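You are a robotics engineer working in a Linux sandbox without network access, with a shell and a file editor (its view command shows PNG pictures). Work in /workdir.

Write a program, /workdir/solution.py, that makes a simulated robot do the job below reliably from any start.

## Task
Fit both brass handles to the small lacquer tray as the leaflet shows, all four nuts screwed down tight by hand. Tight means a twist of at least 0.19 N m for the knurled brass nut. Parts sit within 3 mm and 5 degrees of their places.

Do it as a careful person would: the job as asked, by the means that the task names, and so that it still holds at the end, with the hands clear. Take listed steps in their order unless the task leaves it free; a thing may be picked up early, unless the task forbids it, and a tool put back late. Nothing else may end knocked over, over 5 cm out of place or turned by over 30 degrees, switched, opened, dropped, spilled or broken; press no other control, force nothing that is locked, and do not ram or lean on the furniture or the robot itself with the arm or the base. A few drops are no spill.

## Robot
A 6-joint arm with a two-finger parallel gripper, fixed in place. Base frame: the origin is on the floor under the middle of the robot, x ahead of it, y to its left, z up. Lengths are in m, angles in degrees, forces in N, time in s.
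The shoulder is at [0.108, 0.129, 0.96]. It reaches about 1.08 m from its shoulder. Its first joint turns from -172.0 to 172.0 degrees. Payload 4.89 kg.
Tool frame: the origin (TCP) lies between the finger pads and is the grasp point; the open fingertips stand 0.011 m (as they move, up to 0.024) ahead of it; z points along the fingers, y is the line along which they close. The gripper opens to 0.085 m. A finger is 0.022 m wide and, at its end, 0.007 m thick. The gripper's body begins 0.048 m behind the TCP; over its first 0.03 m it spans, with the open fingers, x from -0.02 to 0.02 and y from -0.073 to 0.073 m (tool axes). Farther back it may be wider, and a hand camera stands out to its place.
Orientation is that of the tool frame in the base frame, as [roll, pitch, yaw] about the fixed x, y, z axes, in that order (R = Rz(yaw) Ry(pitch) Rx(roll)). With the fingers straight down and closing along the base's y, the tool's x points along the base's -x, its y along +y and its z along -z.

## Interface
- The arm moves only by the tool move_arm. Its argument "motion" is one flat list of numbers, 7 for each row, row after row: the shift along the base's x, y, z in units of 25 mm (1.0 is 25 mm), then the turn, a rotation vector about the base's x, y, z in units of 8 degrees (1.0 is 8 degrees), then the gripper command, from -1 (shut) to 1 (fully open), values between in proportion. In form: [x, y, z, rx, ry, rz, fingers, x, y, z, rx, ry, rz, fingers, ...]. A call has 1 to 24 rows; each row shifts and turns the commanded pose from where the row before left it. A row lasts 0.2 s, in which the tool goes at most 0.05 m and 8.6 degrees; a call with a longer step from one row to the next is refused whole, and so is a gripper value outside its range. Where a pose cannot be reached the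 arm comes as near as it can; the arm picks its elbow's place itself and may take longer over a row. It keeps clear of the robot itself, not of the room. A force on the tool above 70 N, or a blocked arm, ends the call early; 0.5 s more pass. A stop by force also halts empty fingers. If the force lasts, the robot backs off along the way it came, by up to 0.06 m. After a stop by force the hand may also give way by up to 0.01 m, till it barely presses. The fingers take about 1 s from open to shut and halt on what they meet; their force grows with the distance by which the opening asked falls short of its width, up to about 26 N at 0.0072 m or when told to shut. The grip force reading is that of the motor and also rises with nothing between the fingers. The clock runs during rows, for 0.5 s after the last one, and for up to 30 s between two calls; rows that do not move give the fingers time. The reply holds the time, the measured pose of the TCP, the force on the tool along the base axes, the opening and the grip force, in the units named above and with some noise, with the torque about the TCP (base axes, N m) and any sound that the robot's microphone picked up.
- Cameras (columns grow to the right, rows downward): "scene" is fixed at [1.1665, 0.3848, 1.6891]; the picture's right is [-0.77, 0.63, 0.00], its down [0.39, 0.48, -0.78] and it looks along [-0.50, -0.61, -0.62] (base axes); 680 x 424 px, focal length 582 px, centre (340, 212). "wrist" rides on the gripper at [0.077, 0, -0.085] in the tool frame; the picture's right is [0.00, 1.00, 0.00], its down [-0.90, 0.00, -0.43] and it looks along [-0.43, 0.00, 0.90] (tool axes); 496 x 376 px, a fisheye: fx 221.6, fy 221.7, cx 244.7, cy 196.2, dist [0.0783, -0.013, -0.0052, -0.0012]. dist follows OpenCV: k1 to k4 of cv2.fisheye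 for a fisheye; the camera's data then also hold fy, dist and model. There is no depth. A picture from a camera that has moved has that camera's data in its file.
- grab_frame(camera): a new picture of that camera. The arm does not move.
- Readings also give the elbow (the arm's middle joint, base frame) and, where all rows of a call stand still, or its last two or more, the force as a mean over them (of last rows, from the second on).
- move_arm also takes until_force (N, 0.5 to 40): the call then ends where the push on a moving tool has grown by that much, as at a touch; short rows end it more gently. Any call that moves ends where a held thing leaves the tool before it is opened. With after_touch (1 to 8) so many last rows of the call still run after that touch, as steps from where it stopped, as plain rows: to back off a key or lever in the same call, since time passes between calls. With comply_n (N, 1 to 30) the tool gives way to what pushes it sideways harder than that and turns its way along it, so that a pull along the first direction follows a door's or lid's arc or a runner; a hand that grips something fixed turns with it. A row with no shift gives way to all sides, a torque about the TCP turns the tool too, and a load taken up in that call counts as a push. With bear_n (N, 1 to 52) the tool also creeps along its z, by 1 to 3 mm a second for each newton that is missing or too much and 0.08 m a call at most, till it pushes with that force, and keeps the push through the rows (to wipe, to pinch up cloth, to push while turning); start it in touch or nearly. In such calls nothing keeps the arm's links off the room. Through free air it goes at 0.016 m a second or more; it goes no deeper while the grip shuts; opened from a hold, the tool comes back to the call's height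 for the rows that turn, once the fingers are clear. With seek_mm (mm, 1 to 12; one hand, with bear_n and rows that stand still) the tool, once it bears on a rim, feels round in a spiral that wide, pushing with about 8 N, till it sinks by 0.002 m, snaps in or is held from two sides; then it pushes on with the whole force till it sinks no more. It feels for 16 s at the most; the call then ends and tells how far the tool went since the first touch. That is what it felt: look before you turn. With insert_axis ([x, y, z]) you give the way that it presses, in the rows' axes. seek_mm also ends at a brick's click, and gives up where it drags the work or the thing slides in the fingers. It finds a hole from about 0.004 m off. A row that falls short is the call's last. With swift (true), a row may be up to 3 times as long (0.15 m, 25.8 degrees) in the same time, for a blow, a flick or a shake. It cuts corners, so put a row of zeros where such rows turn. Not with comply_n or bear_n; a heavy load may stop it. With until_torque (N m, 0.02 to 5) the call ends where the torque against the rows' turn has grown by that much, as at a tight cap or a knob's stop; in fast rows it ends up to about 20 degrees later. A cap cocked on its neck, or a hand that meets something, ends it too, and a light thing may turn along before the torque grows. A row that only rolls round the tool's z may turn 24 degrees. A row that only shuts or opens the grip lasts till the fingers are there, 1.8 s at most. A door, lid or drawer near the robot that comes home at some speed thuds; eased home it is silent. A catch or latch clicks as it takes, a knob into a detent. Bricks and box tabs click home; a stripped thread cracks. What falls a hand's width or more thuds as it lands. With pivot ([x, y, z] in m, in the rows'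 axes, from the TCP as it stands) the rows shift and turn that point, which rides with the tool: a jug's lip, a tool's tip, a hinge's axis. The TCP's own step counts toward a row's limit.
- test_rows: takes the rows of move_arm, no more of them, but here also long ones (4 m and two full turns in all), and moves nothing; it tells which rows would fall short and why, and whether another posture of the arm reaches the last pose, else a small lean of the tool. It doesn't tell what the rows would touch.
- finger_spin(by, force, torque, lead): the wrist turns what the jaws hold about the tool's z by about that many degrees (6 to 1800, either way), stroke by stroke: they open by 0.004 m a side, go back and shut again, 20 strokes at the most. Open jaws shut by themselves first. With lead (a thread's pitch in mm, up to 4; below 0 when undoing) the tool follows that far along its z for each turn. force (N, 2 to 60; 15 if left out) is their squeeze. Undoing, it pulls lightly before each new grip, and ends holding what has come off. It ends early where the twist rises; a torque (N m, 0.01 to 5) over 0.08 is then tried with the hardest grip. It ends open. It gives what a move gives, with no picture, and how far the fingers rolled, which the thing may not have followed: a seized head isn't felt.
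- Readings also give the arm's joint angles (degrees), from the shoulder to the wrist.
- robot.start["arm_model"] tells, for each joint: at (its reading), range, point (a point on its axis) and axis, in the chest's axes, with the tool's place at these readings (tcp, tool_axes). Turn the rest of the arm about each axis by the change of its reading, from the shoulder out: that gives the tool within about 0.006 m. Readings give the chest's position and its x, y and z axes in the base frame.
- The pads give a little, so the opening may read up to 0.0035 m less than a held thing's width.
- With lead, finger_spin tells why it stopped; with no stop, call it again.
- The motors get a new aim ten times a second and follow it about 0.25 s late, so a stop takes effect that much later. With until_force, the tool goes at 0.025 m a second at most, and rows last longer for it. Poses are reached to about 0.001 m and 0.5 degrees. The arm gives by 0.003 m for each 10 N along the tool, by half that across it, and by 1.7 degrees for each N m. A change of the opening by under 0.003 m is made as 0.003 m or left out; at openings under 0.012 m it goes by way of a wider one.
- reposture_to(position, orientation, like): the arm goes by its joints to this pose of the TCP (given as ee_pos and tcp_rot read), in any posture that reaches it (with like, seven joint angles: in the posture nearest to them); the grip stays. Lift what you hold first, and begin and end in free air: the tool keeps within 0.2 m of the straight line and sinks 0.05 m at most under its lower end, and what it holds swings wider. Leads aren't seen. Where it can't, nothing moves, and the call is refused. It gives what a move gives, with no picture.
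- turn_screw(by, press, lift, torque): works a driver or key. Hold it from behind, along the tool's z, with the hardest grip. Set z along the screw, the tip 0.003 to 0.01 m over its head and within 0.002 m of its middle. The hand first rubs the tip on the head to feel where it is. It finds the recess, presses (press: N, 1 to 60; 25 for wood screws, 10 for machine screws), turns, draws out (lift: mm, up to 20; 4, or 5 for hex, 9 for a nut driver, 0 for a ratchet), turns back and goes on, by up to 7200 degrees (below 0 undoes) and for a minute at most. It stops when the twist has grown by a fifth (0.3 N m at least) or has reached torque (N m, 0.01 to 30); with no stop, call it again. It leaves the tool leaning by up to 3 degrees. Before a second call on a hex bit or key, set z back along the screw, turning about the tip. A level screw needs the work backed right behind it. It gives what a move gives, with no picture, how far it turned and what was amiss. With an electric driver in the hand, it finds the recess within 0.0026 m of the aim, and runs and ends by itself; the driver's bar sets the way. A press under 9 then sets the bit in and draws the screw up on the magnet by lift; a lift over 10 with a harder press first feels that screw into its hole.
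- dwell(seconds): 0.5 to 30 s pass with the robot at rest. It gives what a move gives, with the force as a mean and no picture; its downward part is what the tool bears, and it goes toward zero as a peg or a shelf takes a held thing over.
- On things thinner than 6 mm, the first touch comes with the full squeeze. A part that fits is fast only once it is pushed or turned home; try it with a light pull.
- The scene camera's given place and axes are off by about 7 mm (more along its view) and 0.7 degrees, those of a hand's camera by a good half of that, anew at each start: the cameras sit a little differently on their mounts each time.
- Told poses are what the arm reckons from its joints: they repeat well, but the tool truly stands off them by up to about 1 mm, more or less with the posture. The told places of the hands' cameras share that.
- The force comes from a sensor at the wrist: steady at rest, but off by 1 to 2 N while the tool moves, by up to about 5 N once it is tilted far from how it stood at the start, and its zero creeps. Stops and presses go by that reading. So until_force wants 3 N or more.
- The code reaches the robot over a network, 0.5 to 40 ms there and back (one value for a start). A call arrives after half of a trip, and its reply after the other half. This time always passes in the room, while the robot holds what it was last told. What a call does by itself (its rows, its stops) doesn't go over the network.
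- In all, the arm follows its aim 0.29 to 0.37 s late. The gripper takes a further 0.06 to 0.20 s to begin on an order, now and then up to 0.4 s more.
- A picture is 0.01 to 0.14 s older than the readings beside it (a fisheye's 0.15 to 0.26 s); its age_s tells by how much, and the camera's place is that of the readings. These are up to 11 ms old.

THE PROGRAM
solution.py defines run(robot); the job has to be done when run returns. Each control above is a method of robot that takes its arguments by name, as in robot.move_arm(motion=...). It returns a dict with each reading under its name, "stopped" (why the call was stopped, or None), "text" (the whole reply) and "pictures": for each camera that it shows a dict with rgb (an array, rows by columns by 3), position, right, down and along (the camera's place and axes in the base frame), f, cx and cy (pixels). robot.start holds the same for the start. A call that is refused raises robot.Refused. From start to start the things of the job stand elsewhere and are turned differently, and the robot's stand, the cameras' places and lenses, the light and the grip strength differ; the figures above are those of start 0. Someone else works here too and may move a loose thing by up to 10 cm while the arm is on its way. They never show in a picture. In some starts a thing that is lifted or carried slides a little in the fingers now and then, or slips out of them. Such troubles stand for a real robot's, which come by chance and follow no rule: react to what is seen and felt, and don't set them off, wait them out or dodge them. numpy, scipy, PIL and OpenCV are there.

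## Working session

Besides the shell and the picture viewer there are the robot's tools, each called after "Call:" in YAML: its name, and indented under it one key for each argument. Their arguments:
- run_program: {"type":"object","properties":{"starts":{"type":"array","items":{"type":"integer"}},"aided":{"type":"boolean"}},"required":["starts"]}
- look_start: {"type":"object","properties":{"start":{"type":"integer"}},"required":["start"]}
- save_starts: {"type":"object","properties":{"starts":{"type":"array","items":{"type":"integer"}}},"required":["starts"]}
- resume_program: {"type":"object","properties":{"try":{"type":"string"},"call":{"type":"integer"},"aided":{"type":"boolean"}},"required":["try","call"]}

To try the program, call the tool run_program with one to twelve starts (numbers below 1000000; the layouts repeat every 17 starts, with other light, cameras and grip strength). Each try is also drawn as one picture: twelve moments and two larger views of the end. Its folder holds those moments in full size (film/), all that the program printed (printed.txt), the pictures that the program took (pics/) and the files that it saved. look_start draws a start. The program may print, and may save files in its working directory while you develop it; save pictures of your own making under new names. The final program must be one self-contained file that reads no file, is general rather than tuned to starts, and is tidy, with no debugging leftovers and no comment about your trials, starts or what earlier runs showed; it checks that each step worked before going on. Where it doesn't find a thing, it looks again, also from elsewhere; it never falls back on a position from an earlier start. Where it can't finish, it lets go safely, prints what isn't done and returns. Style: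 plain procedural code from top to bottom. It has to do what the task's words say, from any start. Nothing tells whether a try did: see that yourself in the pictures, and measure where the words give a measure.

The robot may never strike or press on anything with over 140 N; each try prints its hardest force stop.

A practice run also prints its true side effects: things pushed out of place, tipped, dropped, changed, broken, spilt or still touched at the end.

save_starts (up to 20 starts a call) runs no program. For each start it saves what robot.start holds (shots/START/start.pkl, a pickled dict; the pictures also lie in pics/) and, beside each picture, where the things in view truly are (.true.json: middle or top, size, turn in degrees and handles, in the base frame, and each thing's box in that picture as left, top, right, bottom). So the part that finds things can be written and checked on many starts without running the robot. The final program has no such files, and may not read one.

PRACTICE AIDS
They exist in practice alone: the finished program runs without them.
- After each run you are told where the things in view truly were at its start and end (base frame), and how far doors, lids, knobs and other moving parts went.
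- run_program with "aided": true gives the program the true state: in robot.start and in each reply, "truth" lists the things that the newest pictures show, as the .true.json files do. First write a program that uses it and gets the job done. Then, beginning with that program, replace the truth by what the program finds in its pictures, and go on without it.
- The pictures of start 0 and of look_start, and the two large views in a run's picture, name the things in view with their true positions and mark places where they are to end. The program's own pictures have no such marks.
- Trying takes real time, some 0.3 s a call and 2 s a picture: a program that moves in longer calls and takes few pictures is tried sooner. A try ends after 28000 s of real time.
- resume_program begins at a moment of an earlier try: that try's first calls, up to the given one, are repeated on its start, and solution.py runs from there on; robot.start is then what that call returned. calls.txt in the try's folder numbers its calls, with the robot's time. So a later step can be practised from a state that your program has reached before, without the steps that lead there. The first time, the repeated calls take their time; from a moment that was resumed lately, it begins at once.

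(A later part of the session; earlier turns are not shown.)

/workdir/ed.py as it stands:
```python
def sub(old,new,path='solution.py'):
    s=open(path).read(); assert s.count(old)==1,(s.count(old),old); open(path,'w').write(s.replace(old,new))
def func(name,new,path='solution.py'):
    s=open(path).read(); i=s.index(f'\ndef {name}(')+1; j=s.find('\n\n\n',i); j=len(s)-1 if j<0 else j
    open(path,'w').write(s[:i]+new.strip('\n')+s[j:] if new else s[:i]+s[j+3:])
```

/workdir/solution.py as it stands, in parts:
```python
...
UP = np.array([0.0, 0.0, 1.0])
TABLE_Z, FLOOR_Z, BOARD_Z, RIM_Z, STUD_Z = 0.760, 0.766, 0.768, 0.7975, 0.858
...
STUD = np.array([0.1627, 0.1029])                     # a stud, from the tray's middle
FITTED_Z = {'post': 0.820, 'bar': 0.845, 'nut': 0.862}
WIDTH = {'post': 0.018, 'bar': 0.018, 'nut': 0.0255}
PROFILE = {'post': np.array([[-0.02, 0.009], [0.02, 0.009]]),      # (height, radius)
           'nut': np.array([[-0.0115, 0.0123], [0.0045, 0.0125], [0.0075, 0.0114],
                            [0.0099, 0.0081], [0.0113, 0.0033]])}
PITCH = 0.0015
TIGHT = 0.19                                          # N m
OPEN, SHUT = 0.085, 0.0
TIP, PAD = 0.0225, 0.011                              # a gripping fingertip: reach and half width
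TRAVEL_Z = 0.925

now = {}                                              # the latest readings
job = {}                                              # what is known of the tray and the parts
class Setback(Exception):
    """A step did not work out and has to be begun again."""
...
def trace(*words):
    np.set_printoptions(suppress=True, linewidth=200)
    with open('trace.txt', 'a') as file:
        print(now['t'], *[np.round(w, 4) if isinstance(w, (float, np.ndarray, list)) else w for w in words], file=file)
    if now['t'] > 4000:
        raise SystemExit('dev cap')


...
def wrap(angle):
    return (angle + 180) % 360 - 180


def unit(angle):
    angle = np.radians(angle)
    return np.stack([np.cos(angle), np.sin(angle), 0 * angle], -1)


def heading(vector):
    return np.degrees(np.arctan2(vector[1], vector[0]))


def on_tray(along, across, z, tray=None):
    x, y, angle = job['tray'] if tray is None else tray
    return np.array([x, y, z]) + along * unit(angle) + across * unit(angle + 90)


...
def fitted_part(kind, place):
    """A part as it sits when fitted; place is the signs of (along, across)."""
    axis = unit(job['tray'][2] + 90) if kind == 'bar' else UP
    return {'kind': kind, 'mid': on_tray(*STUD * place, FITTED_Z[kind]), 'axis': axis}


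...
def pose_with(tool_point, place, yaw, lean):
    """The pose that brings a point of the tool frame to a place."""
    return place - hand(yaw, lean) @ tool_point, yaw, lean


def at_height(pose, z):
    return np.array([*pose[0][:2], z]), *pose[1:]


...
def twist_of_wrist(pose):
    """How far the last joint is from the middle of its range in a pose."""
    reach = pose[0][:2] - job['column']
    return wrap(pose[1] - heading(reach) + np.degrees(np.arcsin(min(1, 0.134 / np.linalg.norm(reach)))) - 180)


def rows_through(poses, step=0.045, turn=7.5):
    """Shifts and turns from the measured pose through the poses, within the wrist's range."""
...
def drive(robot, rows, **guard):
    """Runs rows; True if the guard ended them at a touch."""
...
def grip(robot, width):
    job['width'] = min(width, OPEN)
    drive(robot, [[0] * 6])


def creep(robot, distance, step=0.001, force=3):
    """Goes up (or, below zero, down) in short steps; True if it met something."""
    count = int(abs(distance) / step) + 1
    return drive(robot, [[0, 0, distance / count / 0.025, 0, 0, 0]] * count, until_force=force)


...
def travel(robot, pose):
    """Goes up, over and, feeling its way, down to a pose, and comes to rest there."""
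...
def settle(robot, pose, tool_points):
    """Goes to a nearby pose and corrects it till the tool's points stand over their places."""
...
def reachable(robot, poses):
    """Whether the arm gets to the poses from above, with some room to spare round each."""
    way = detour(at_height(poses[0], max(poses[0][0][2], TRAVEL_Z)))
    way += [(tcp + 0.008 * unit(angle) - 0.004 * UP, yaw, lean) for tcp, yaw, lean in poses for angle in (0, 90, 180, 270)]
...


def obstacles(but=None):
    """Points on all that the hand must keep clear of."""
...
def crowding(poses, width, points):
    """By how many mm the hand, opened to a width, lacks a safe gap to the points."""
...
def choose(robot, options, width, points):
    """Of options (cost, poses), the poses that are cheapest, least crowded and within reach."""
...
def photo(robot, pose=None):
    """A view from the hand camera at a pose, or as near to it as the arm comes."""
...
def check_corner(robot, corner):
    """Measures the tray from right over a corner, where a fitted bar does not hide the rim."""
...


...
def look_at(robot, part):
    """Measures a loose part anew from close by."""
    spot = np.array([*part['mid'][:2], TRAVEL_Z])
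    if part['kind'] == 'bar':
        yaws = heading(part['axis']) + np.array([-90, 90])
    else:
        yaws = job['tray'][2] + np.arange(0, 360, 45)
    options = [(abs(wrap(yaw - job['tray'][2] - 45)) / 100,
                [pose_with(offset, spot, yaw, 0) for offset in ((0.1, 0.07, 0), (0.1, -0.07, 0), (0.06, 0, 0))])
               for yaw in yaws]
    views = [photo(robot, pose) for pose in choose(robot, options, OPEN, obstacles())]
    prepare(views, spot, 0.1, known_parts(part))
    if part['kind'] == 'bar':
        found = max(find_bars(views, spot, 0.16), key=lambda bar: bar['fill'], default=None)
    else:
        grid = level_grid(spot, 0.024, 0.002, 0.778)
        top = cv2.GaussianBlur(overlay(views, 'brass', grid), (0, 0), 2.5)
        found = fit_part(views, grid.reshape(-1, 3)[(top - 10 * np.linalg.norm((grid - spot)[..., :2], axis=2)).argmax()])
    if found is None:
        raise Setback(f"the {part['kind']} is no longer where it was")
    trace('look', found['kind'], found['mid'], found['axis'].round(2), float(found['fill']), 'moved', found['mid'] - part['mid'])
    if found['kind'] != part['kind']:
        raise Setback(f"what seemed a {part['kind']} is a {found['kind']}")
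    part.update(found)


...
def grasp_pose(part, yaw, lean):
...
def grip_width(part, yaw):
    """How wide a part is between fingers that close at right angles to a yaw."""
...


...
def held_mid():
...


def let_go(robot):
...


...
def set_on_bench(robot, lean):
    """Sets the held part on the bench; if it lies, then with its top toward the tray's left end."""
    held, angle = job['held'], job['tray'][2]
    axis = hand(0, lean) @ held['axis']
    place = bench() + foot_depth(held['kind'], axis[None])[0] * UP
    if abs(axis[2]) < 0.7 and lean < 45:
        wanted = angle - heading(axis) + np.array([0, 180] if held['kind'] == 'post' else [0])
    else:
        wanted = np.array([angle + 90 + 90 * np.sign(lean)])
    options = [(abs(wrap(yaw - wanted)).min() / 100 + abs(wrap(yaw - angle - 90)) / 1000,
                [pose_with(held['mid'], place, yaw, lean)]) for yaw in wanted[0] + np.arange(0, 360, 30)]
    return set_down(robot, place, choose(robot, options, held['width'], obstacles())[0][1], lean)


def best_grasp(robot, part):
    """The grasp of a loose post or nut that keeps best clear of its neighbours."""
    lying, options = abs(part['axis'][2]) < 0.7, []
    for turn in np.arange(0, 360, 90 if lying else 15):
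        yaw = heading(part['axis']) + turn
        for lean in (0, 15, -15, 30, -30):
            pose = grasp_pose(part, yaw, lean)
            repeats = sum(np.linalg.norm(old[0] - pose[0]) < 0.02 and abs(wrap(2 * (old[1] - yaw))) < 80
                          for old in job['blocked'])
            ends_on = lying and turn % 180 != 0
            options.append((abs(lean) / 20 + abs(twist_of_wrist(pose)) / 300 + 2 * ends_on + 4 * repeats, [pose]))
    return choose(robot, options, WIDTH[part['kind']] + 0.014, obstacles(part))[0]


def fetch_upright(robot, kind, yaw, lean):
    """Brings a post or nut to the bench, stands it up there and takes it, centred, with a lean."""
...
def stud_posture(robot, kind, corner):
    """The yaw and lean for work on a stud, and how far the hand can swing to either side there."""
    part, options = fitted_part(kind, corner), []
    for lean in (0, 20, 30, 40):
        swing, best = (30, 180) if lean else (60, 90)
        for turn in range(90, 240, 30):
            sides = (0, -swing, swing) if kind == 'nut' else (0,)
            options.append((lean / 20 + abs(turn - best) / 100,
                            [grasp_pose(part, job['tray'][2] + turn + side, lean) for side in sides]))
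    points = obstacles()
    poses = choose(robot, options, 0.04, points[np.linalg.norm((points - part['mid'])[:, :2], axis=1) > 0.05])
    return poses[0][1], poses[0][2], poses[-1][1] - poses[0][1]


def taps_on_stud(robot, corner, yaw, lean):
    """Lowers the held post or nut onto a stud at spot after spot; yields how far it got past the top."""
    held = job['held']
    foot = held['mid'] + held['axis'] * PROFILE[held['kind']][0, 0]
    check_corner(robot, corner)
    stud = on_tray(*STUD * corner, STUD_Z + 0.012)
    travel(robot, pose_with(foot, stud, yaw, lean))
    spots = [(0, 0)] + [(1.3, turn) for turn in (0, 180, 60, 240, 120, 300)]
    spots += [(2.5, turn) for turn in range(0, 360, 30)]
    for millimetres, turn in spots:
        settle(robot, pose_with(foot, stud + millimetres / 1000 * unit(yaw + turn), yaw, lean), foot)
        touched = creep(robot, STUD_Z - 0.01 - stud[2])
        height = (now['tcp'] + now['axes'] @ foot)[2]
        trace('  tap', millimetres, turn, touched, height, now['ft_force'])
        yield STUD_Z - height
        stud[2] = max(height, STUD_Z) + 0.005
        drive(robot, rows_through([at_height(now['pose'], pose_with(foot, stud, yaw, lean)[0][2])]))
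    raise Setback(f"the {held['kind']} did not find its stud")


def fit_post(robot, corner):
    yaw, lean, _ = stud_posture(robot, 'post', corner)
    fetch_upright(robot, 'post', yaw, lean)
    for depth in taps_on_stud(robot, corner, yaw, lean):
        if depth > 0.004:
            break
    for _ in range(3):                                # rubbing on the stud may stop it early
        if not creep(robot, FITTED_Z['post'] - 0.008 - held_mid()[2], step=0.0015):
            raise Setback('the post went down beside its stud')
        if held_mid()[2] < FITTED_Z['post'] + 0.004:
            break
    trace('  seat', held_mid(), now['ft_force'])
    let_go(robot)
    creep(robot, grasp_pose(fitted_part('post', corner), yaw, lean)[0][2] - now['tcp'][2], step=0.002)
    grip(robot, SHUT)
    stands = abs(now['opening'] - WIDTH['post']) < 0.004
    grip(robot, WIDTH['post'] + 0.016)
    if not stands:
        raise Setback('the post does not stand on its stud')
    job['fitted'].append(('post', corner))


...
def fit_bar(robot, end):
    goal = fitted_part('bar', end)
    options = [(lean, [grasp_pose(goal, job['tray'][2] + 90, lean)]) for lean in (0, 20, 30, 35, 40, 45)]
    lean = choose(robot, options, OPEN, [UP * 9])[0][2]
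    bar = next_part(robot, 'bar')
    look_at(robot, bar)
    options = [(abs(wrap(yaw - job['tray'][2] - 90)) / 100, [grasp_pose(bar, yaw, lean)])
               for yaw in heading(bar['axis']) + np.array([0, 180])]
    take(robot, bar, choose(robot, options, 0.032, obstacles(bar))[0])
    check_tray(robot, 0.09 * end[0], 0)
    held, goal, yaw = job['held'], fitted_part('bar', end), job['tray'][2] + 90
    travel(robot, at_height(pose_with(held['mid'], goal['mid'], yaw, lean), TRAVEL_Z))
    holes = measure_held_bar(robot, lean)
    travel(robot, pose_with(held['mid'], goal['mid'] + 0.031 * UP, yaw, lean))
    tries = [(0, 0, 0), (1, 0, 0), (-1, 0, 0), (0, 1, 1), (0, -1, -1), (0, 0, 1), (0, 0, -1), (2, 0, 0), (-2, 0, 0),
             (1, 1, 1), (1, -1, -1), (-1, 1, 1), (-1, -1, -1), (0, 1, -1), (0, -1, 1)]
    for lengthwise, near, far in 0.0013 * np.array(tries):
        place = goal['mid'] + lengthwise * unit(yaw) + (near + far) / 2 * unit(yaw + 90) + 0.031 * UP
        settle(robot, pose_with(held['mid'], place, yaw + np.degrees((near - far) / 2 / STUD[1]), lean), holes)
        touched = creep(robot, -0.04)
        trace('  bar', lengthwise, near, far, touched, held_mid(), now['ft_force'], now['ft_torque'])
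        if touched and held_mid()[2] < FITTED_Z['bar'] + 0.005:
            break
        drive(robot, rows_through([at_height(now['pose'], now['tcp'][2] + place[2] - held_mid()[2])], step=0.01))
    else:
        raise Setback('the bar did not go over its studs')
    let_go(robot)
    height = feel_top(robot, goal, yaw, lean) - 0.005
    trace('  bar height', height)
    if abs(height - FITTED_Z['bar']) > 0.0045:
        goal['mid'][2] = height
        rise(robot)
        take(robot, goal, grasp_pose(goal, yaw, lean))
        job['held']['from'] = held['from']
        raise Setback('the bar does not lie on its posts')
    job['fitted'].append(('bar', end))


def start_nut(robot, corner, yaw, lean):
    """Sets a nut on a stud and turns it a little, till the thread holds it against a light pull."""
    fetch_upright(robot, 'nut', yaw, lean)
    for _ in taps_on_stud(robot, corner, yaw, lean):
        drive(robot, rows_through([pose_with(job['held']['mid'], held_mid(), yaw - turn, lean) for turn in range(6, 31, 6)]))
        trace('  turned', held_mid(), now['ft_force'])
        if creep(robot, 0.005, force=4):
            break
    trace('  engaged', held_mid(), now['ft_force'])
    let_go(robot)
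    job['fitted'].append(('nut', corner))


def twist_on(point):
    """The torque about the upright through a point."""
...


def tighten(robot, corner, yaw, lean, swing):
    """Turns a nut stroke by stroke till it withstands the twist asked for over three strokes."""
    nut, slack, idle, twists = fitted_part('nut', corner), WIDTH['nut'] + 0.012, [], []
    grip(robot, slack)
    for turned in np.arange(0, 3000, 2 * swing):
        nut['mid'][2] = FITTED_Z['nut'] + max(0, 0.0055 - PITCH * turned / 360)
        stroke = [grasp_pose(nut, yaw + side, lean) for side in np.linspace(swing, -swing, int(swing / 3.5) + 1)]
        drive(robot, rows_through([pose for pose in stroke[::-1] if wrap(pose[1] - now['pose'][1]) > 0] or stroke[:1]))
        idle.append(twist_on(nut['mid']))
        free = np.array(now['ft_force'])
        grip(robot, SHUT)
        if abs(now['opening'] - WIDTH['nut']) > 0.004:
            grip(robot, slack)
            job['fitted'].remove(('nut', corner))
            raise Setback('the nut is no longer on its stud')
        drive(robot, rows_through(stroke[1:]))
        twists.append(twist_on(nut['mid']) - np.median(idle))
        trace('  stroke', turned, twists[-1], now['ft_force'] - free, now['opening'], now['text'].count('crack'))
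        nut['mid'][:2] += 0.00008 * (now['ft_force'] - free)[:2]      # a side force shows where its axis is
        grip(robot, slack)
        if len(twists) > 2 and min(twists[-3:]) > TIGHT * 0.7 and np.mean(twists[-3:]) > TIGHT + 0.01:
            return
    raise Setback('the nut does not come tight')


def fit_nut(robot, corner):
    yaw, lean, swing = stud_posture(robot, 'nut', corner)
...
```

```bash
cd /workdir && cat > e1.py <<'E'
from ed import *
func('choose', '''def choose(robot, options, points):
    """Of options (cost, opening, poses), the poses that are cheapest, least crowded and within reach."""
    def total(option):
        cost, width, poses = option
        lack = crowding(poses, width, points)
        return cost + lack / 2 + 3 * max(0, lack - 6)

    for _, width, poses in sorted(options, key=total):
        if reachable(robot, poses):
            trace('  chose', *poses[0][1:], 'crowding', crowding(poses, width, points))
            return poses
    raise Setback('no pose for it is within reach')
''')
sub('''    spot = np.array([*part['mid'][:2], TRAVEL_Z])
    if part['kind'] == 'bar':
        yaws''','''    spot = part['mid']
    if part['kind'] == 'bar':
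        yaws''')
sub('''    options = [(abs(wrap(yaw - job['tray'][2] - 45)) / 100,
                [pose_with(offset, spot, yaw, 0) for offset in ((0.1, 0.07, 0), (0.1, -0.07, 0), (0.06, 0, 0))])
               for yaw in yaws]
    views = [photo(robot, pose) for pose in choose(robot, options, OPEN, obstacles())]
''','''    offsets = (0.1, 0.07, 0.145), (0.1, -0.07, 0.145), (0.06, 0, 0.145)
    options = [(abs(wrap(yaw - job['tray'][2] - 45)) / 100 + lean / 7, OPEN,
                [at_height(pose_with(offset, spot, yaw, lean), TRAVEL_Z) for offset in offsets])
               for yaw in yaws for lean in (0, 15, 30)]
    views = [photo(robot, pose) for pose in choose(robot, options, obstacles())]
''')
func('best_grasp', '''def best_grasp(robot, part):
    """The grasp of a loose post or nut that keeps best clear of its neighbours."""
    lying, options = abs(part['axis'][2]) < 0.7, []
    for turn in np.arange(0, 360, 90 if lying else 15):
        yaw = heading(part['axis']) + turn
        for lean in (0, 15, -15, 30, -30, 45, -45):
            for shift in (0, -0.005, 0.005) if lying or lean == 0 else (0,):
                pose = grasp_pose(part, yaw, lean)[0] + shift * unit(yaw), yaw, lean
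                repeats = sum(np.exp(-np.linalg.norm(old[0] - pose[0]) / 0.015) for old in job['blocked']
                              if abs(wrap(2 * (old[1] - yaw))) < 80)
                ends_on = lying and turn % 180 != 0
                cost = abs(lean) / 20 + abs(shift) * 150 + abs(twist_of_wrist(pose)) / 300 + 2 * ends_on + 4 * repeats
                options.append((cost, grip_width(part, yaw) + 0.014, [pose]))
    return choose(robot, options, obstacles(part))[0]
''')
sub('''+ abs(wrap(yaw - angle - 90)) / 1000,
''','''+ abs(wrap(yaw - angle - 90)) / 1000, held['width'],
''')
sub("choose(robot, options, held['width'], obstacles())","choose(robot, options, obstacles())")
sub("options.append((lean / 20 + abs(turn - best) / 100,\n","options.append((lean / 20 + abs(turn - best) / 100, 0.04,\n")
sub("choose(robot, options, 0.04, points[","choose(robot, options, points[")
sub('''    options = [(lean, [grasp_pose(goal, job['tray'][2] + 90, lean)]) for lean in (0, 20, 30, 35, 40, 45)]
    lean = choose(robot, options, OPEN, [UP * 9])[0][2]
''','''    options = [(lean, 0.032, [grasp_pose(goal, job['tray'][2] + 90, lean)]) for lean in (0, 20, 30, 35, 40, 45)]
    lean = choose(robot, options, obstacles())[0][2]
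''')
sub("/ 100, [grasp_pose(bar, yaw, lean)])","/ 100, 0.032, [grasp_pose(bar, yaw, lean)])")
sub("choose(robot, options, 0.032, obstacles(bar))","choose(robot, options, obstacles(bar))")
func('taps_on_stud','''def taps_on_stud(robot, corner, yaw, lean):
    """Lowers the held post or nut onto a stud at spot after spot; yields how far it got past the top."""
    held = job['held']
    foot = held['mid'] + held['axis'] * PROFILE[held['kind']][0, 0]
    check_corner(robot, corner)
    stud = on_tray(*STUD * corner, STUD_Z + 0.012)
    travel(robot, pose_with(foot, stud, yaw, lean))
    spots = [0.0012 * (i * unit(yaw) + j * unit(yaw + 60)) for i in range(-3, 4) for j in range(-3, 4)]
    likeliest, lowest = np.zeros(3), STUD_Z - 0.0003
    for _ in range(19):
        spot = spots.pop(np.argmin([np.linalg.norm(spot - likeliest) + np.linalg.norm(spot) / 4 for spot in spots]))
        settle(robot, pose_with(foot, stud + spot, yaw, lean), foot)
        job['free force'] = np.array(now['ft_force'])
        touched = creep(robot, STUD_Z - 0.01 - stud[2])
        height = (now['tcp'] + now['axes'] @ foot)[2]
        trace('  tap', spot[:2] * 1000, touched, height, now['ft_force'] - job['free force'])
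        yield STUD_Z - height
        if height < lowest:                           # the chamfer lets it sink more near the stud's axis
            likeliest, lowest = spot, height
        stud[2] = max(height, STUD_Z) + 0.005
        drive(robot, rows_through([at_height(now['pose'], pose_with(foot, stud, yaw, lean)[0][2])]))
    raise Setback(f"the {held['kind']} did not find its stud")
''')
func('start_nut','''def start_nut(robot, corner, yaw, lean):
    """Presses a nut lightly on a stud and turns it a little, till the thread holds it against a pull."""
    fetch_upright(robot, 'nut', yaw, lean)
    for _ in taps_on_stud(robot, corner, yaw, lean):
        place = held_mid() - GIVE * (3 + job['free force'][2] - now['ft_force'][2]) * UP
        drive(robot, rows_through([pose_with(job['held']['mid'], place, yaw - turn, lean) for turn in (0, 0, 6, 12, 18, 24, 30, 30)]))
        trace('  turned', held_mid(), now['ft_force'] - job['free force'])
        if creep(robot, 0.006, force=7):
            break
    trace('  engaged', held_mid(), now['ft_force'] - job['free force'])
    let_go(robot)
    job['fitted'].append(('nut', corner))
''')
sub("TRAVEL_Z = 0.925\n","TRAVEL_Z = 0.925\nGIVE = 0.0003                                         # m that the arm gives for each N\n")
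E
python3 e1.py && grep -n "def tighten" -A28 solution.py >/dev/null
```

```text
(no output)
```

```bash
cd /workdir && cat > e2.py <<'E'
from ed import *
sub('''    """Lowers the held post or nut onto a stud at spot after spot; yields how far it got past the top."""''',
'''    """Lowers the held post or nut onto a stud at spot after spot.

    Yields how far it got past the stud's top, and the force with which it bears there.
    """''')
sub("        job['free force'] = np.array(now['ft_force'])\n","        free = now['ft_force'][2]\n")
sub("height, now['ft_force'] - job['free force'])\n        yield STUD_Z - height\n","height, now['ft_force'], free)\n        yield STUD_Z - height, now['ft_force'][2] - free\n")
sub("for depth in taps_on_stud","for depth, _ in taps_on_stud")
func('start_nut','''def start_nut(robot, corner, yaw, lean):
    """Presses a nut lightly on a stud and turns it a little, till the thread holds it against a pull."""
    fetch_upright(robot, 'nut', yaw, lean)
    for _, bearing in taps_on_stud(robot, corner, yaw, lean):
        moves = [(3, turn) for turn in (0, 0, 6, 12, 18, 24, 30, 30)] + [(0, 30)] * 2
        drive(robot, rows_through([pose_with(job['held']['mid'], held_mid() - GIVE * (push - bearing) * UP, yaw - turn, lean)
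                                   for push, turn in moves]))
        trace('  turned', held_mid(), now['ft_force'])
        if creep(robot, 0.005, force=4):
            break
    trace('  engaged', held_mid(), now['ft_force'])
    let_go(robot)
    job['fitted'].append(('nut', corner))
''')
func('tighten','''def tighten(robot, corner, yaw, lean, swing):
    """Turns a nut down stroke by stroke till it withstands the twist asked for over three strokes."""
    nut, slack, gripped, idle = fitted_part('nut', corner), WIDTH['nut'] + 0.012, [], []
    grip(robot, slack)
    for turned in np.arange(0, 3000, 2 * swing):
        to_go = max(0, THREAD - PITCH * turned / 360)
        nut['mid'][2] = FITTED_Z['nut'] + to_go
        stroke = [grasp_pose(nut, yaw + side, lean) for side in np.linspace(swing, -swing, int(swing / 3.5) + 1)]
        drive(robot, rows_through([pose for pose in stroke[::-1] if wrap(pose[1] - now['pose'][1]) > 0] or stroke[:1]))
        grip(robot, SHUT)
        if abs(now['opening'] - WIDTH['nut']) > 0.004:
            grip(robot, slack)
            job['fitted'].remove(('nut', corner))
            raise Setback('the nut is no longer on its stud')
        drive(robot, rows_through(stroke[1:]))
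        gripped.append(twist_on(nut['mid']))
        force = np.array(now['ft_force'])
        grip(robot, slack)
        idle.append(twist_on(nut['mid']))
        twists = np.array(gripped[-3:]) - np.median(idle[-7:])
        trace('  stroke', turned, twists[-1], idle[-1], force - now['ft_force'], now['opening'])
        nut['mid'][:2] += 0.00008 * (force - now['ft_force'])[:2]     # a side force shows where its axis is
        if to_go == 0 and twists.min() > TIGHT * 0.7 and twists.mean() > TIGHT + 0.01:
            return twists.mean()
    raise Setback('the nut does not come tight')
''')
sub("PITCH = 0.0015\n","PITCH, THREAD = 0.0015, 0.0055                        # a nut's way down: each turn, and in all\n")
sub("    tighten(robot, corner, yaw, lean, swing)\n","    print(f'A nut holds {tighten(robot, corner, yaw, lean, swing):.2f} N m.')\n")
sub('''        if touched and held_mid()[2] < FITTED_Z['bar'] + 0.005:
            break
''','''        if touched and held_mid()[2] < FITTED_Z['bar'] + 0.009:
            break
''')
sub('''        raise Setback('the bar did not go over its studs')
    let_go(robot)
''','''        raise Setback('the bar did not go over its studs')
    if held_mid()[2] > FITTED_Z['bar'] + 0.002:      # rubbing on the studs may stop it early
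        creep(robot, -0.012)
    let_go(robot)
''')
E
python3 e2.py && python3 -c "import solution" && grep -n "def fit_bar" -A45 solution.py | head -30
```

```text
982:def fit_bar(robot, end):
983-    goal = fitted_part('bar', end)
984-    options = [(lean, 0.032, [grasp_pose(goal, job['tray'][2] + 90, lean)]) for lean in (0, 20, 30, 35, 40, 45)]
985-    lean = choose(robot, options, obstacles())[0][2]
986-    bar = next_part(robot, 'bar')
987-    look_at(robot, bar)
988-    options = [(abs(wrap(yaw - job['tray'][2] - 90)) / 100, 0.032, [grasp_pose(bar, yaw, lean)])
989-               for yaw in heading(bar['axis']) + np.array([0, 180])]
990-    take(robot, bar, choose(robot, options, obstacles(bar))[0])
991-    check_tray(robot, 0.09 * end[0], 0)
992-    held, goal, yaw = job['held'], fitted_part('bar', end), job['tray'][2] + 90
993-    travel(robot, at_height(pose_with(held['mid'], goal['mid'], yaw, lean), TRAVEL_Z))
994-    holes = measure_held_bar(robot, lean)
995-    travel(robot, pose_with(held['mid'], goal['mid'] + 0.031 * UP, yaw, lean))
996-    tries = [(0, 0, 0), (1, 0, 0), (-1, 0, 0), (0, 1, 1), (0, -1, -1), (0, 0, 1), (0, 0, -1), (2, 0, 0), (-2, 0, 0),
997-             (1, 1, 1), (1, -1, -1), (-1, 1, 1), (-1, -1, -1), (0, 1, -1), (0, -1, 1)]
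998-    for lengthwise, near, far in 0.0013 * np.array(tries):
999-        place = goal['mid'] + lengthwise * unit(yaw) + (near + far) / 2 * unit(yaw + 90) + 0.031 * UP
1000-        settle(robot, pose_with(held['mid'], place, yaw + np.degrees((near - far) / 2 / STUD[1]), lean), holes)
1001-        touched = creep(robot, -0.04)
1002-        trace('  bar', lengthwise, near, far, touched, held_mid(), now['ft_force'], now['ft_torque'])
1003-        if touched and held_mid()[2] < FITTED_Z['bar'] + 0.009:
1004-            break
1005-        drive(robot, rows_through([at_height(now['pose'], now['tcp'][2] + place[2] - held_mid()[2])], step=0.01))
1006-    else:
1007-        raise Setback('the bar did not go over its studs')
1008-    if held_mid()[2] > FITTED_Z['bar'] + 0.002:      # rubbing on the studs may stop it early
1009-        creep(robot, -0.012)
1010-    let_go(robot)
1011-    height = feel_top(robot, goal, yaw, lean) - 0.005
```

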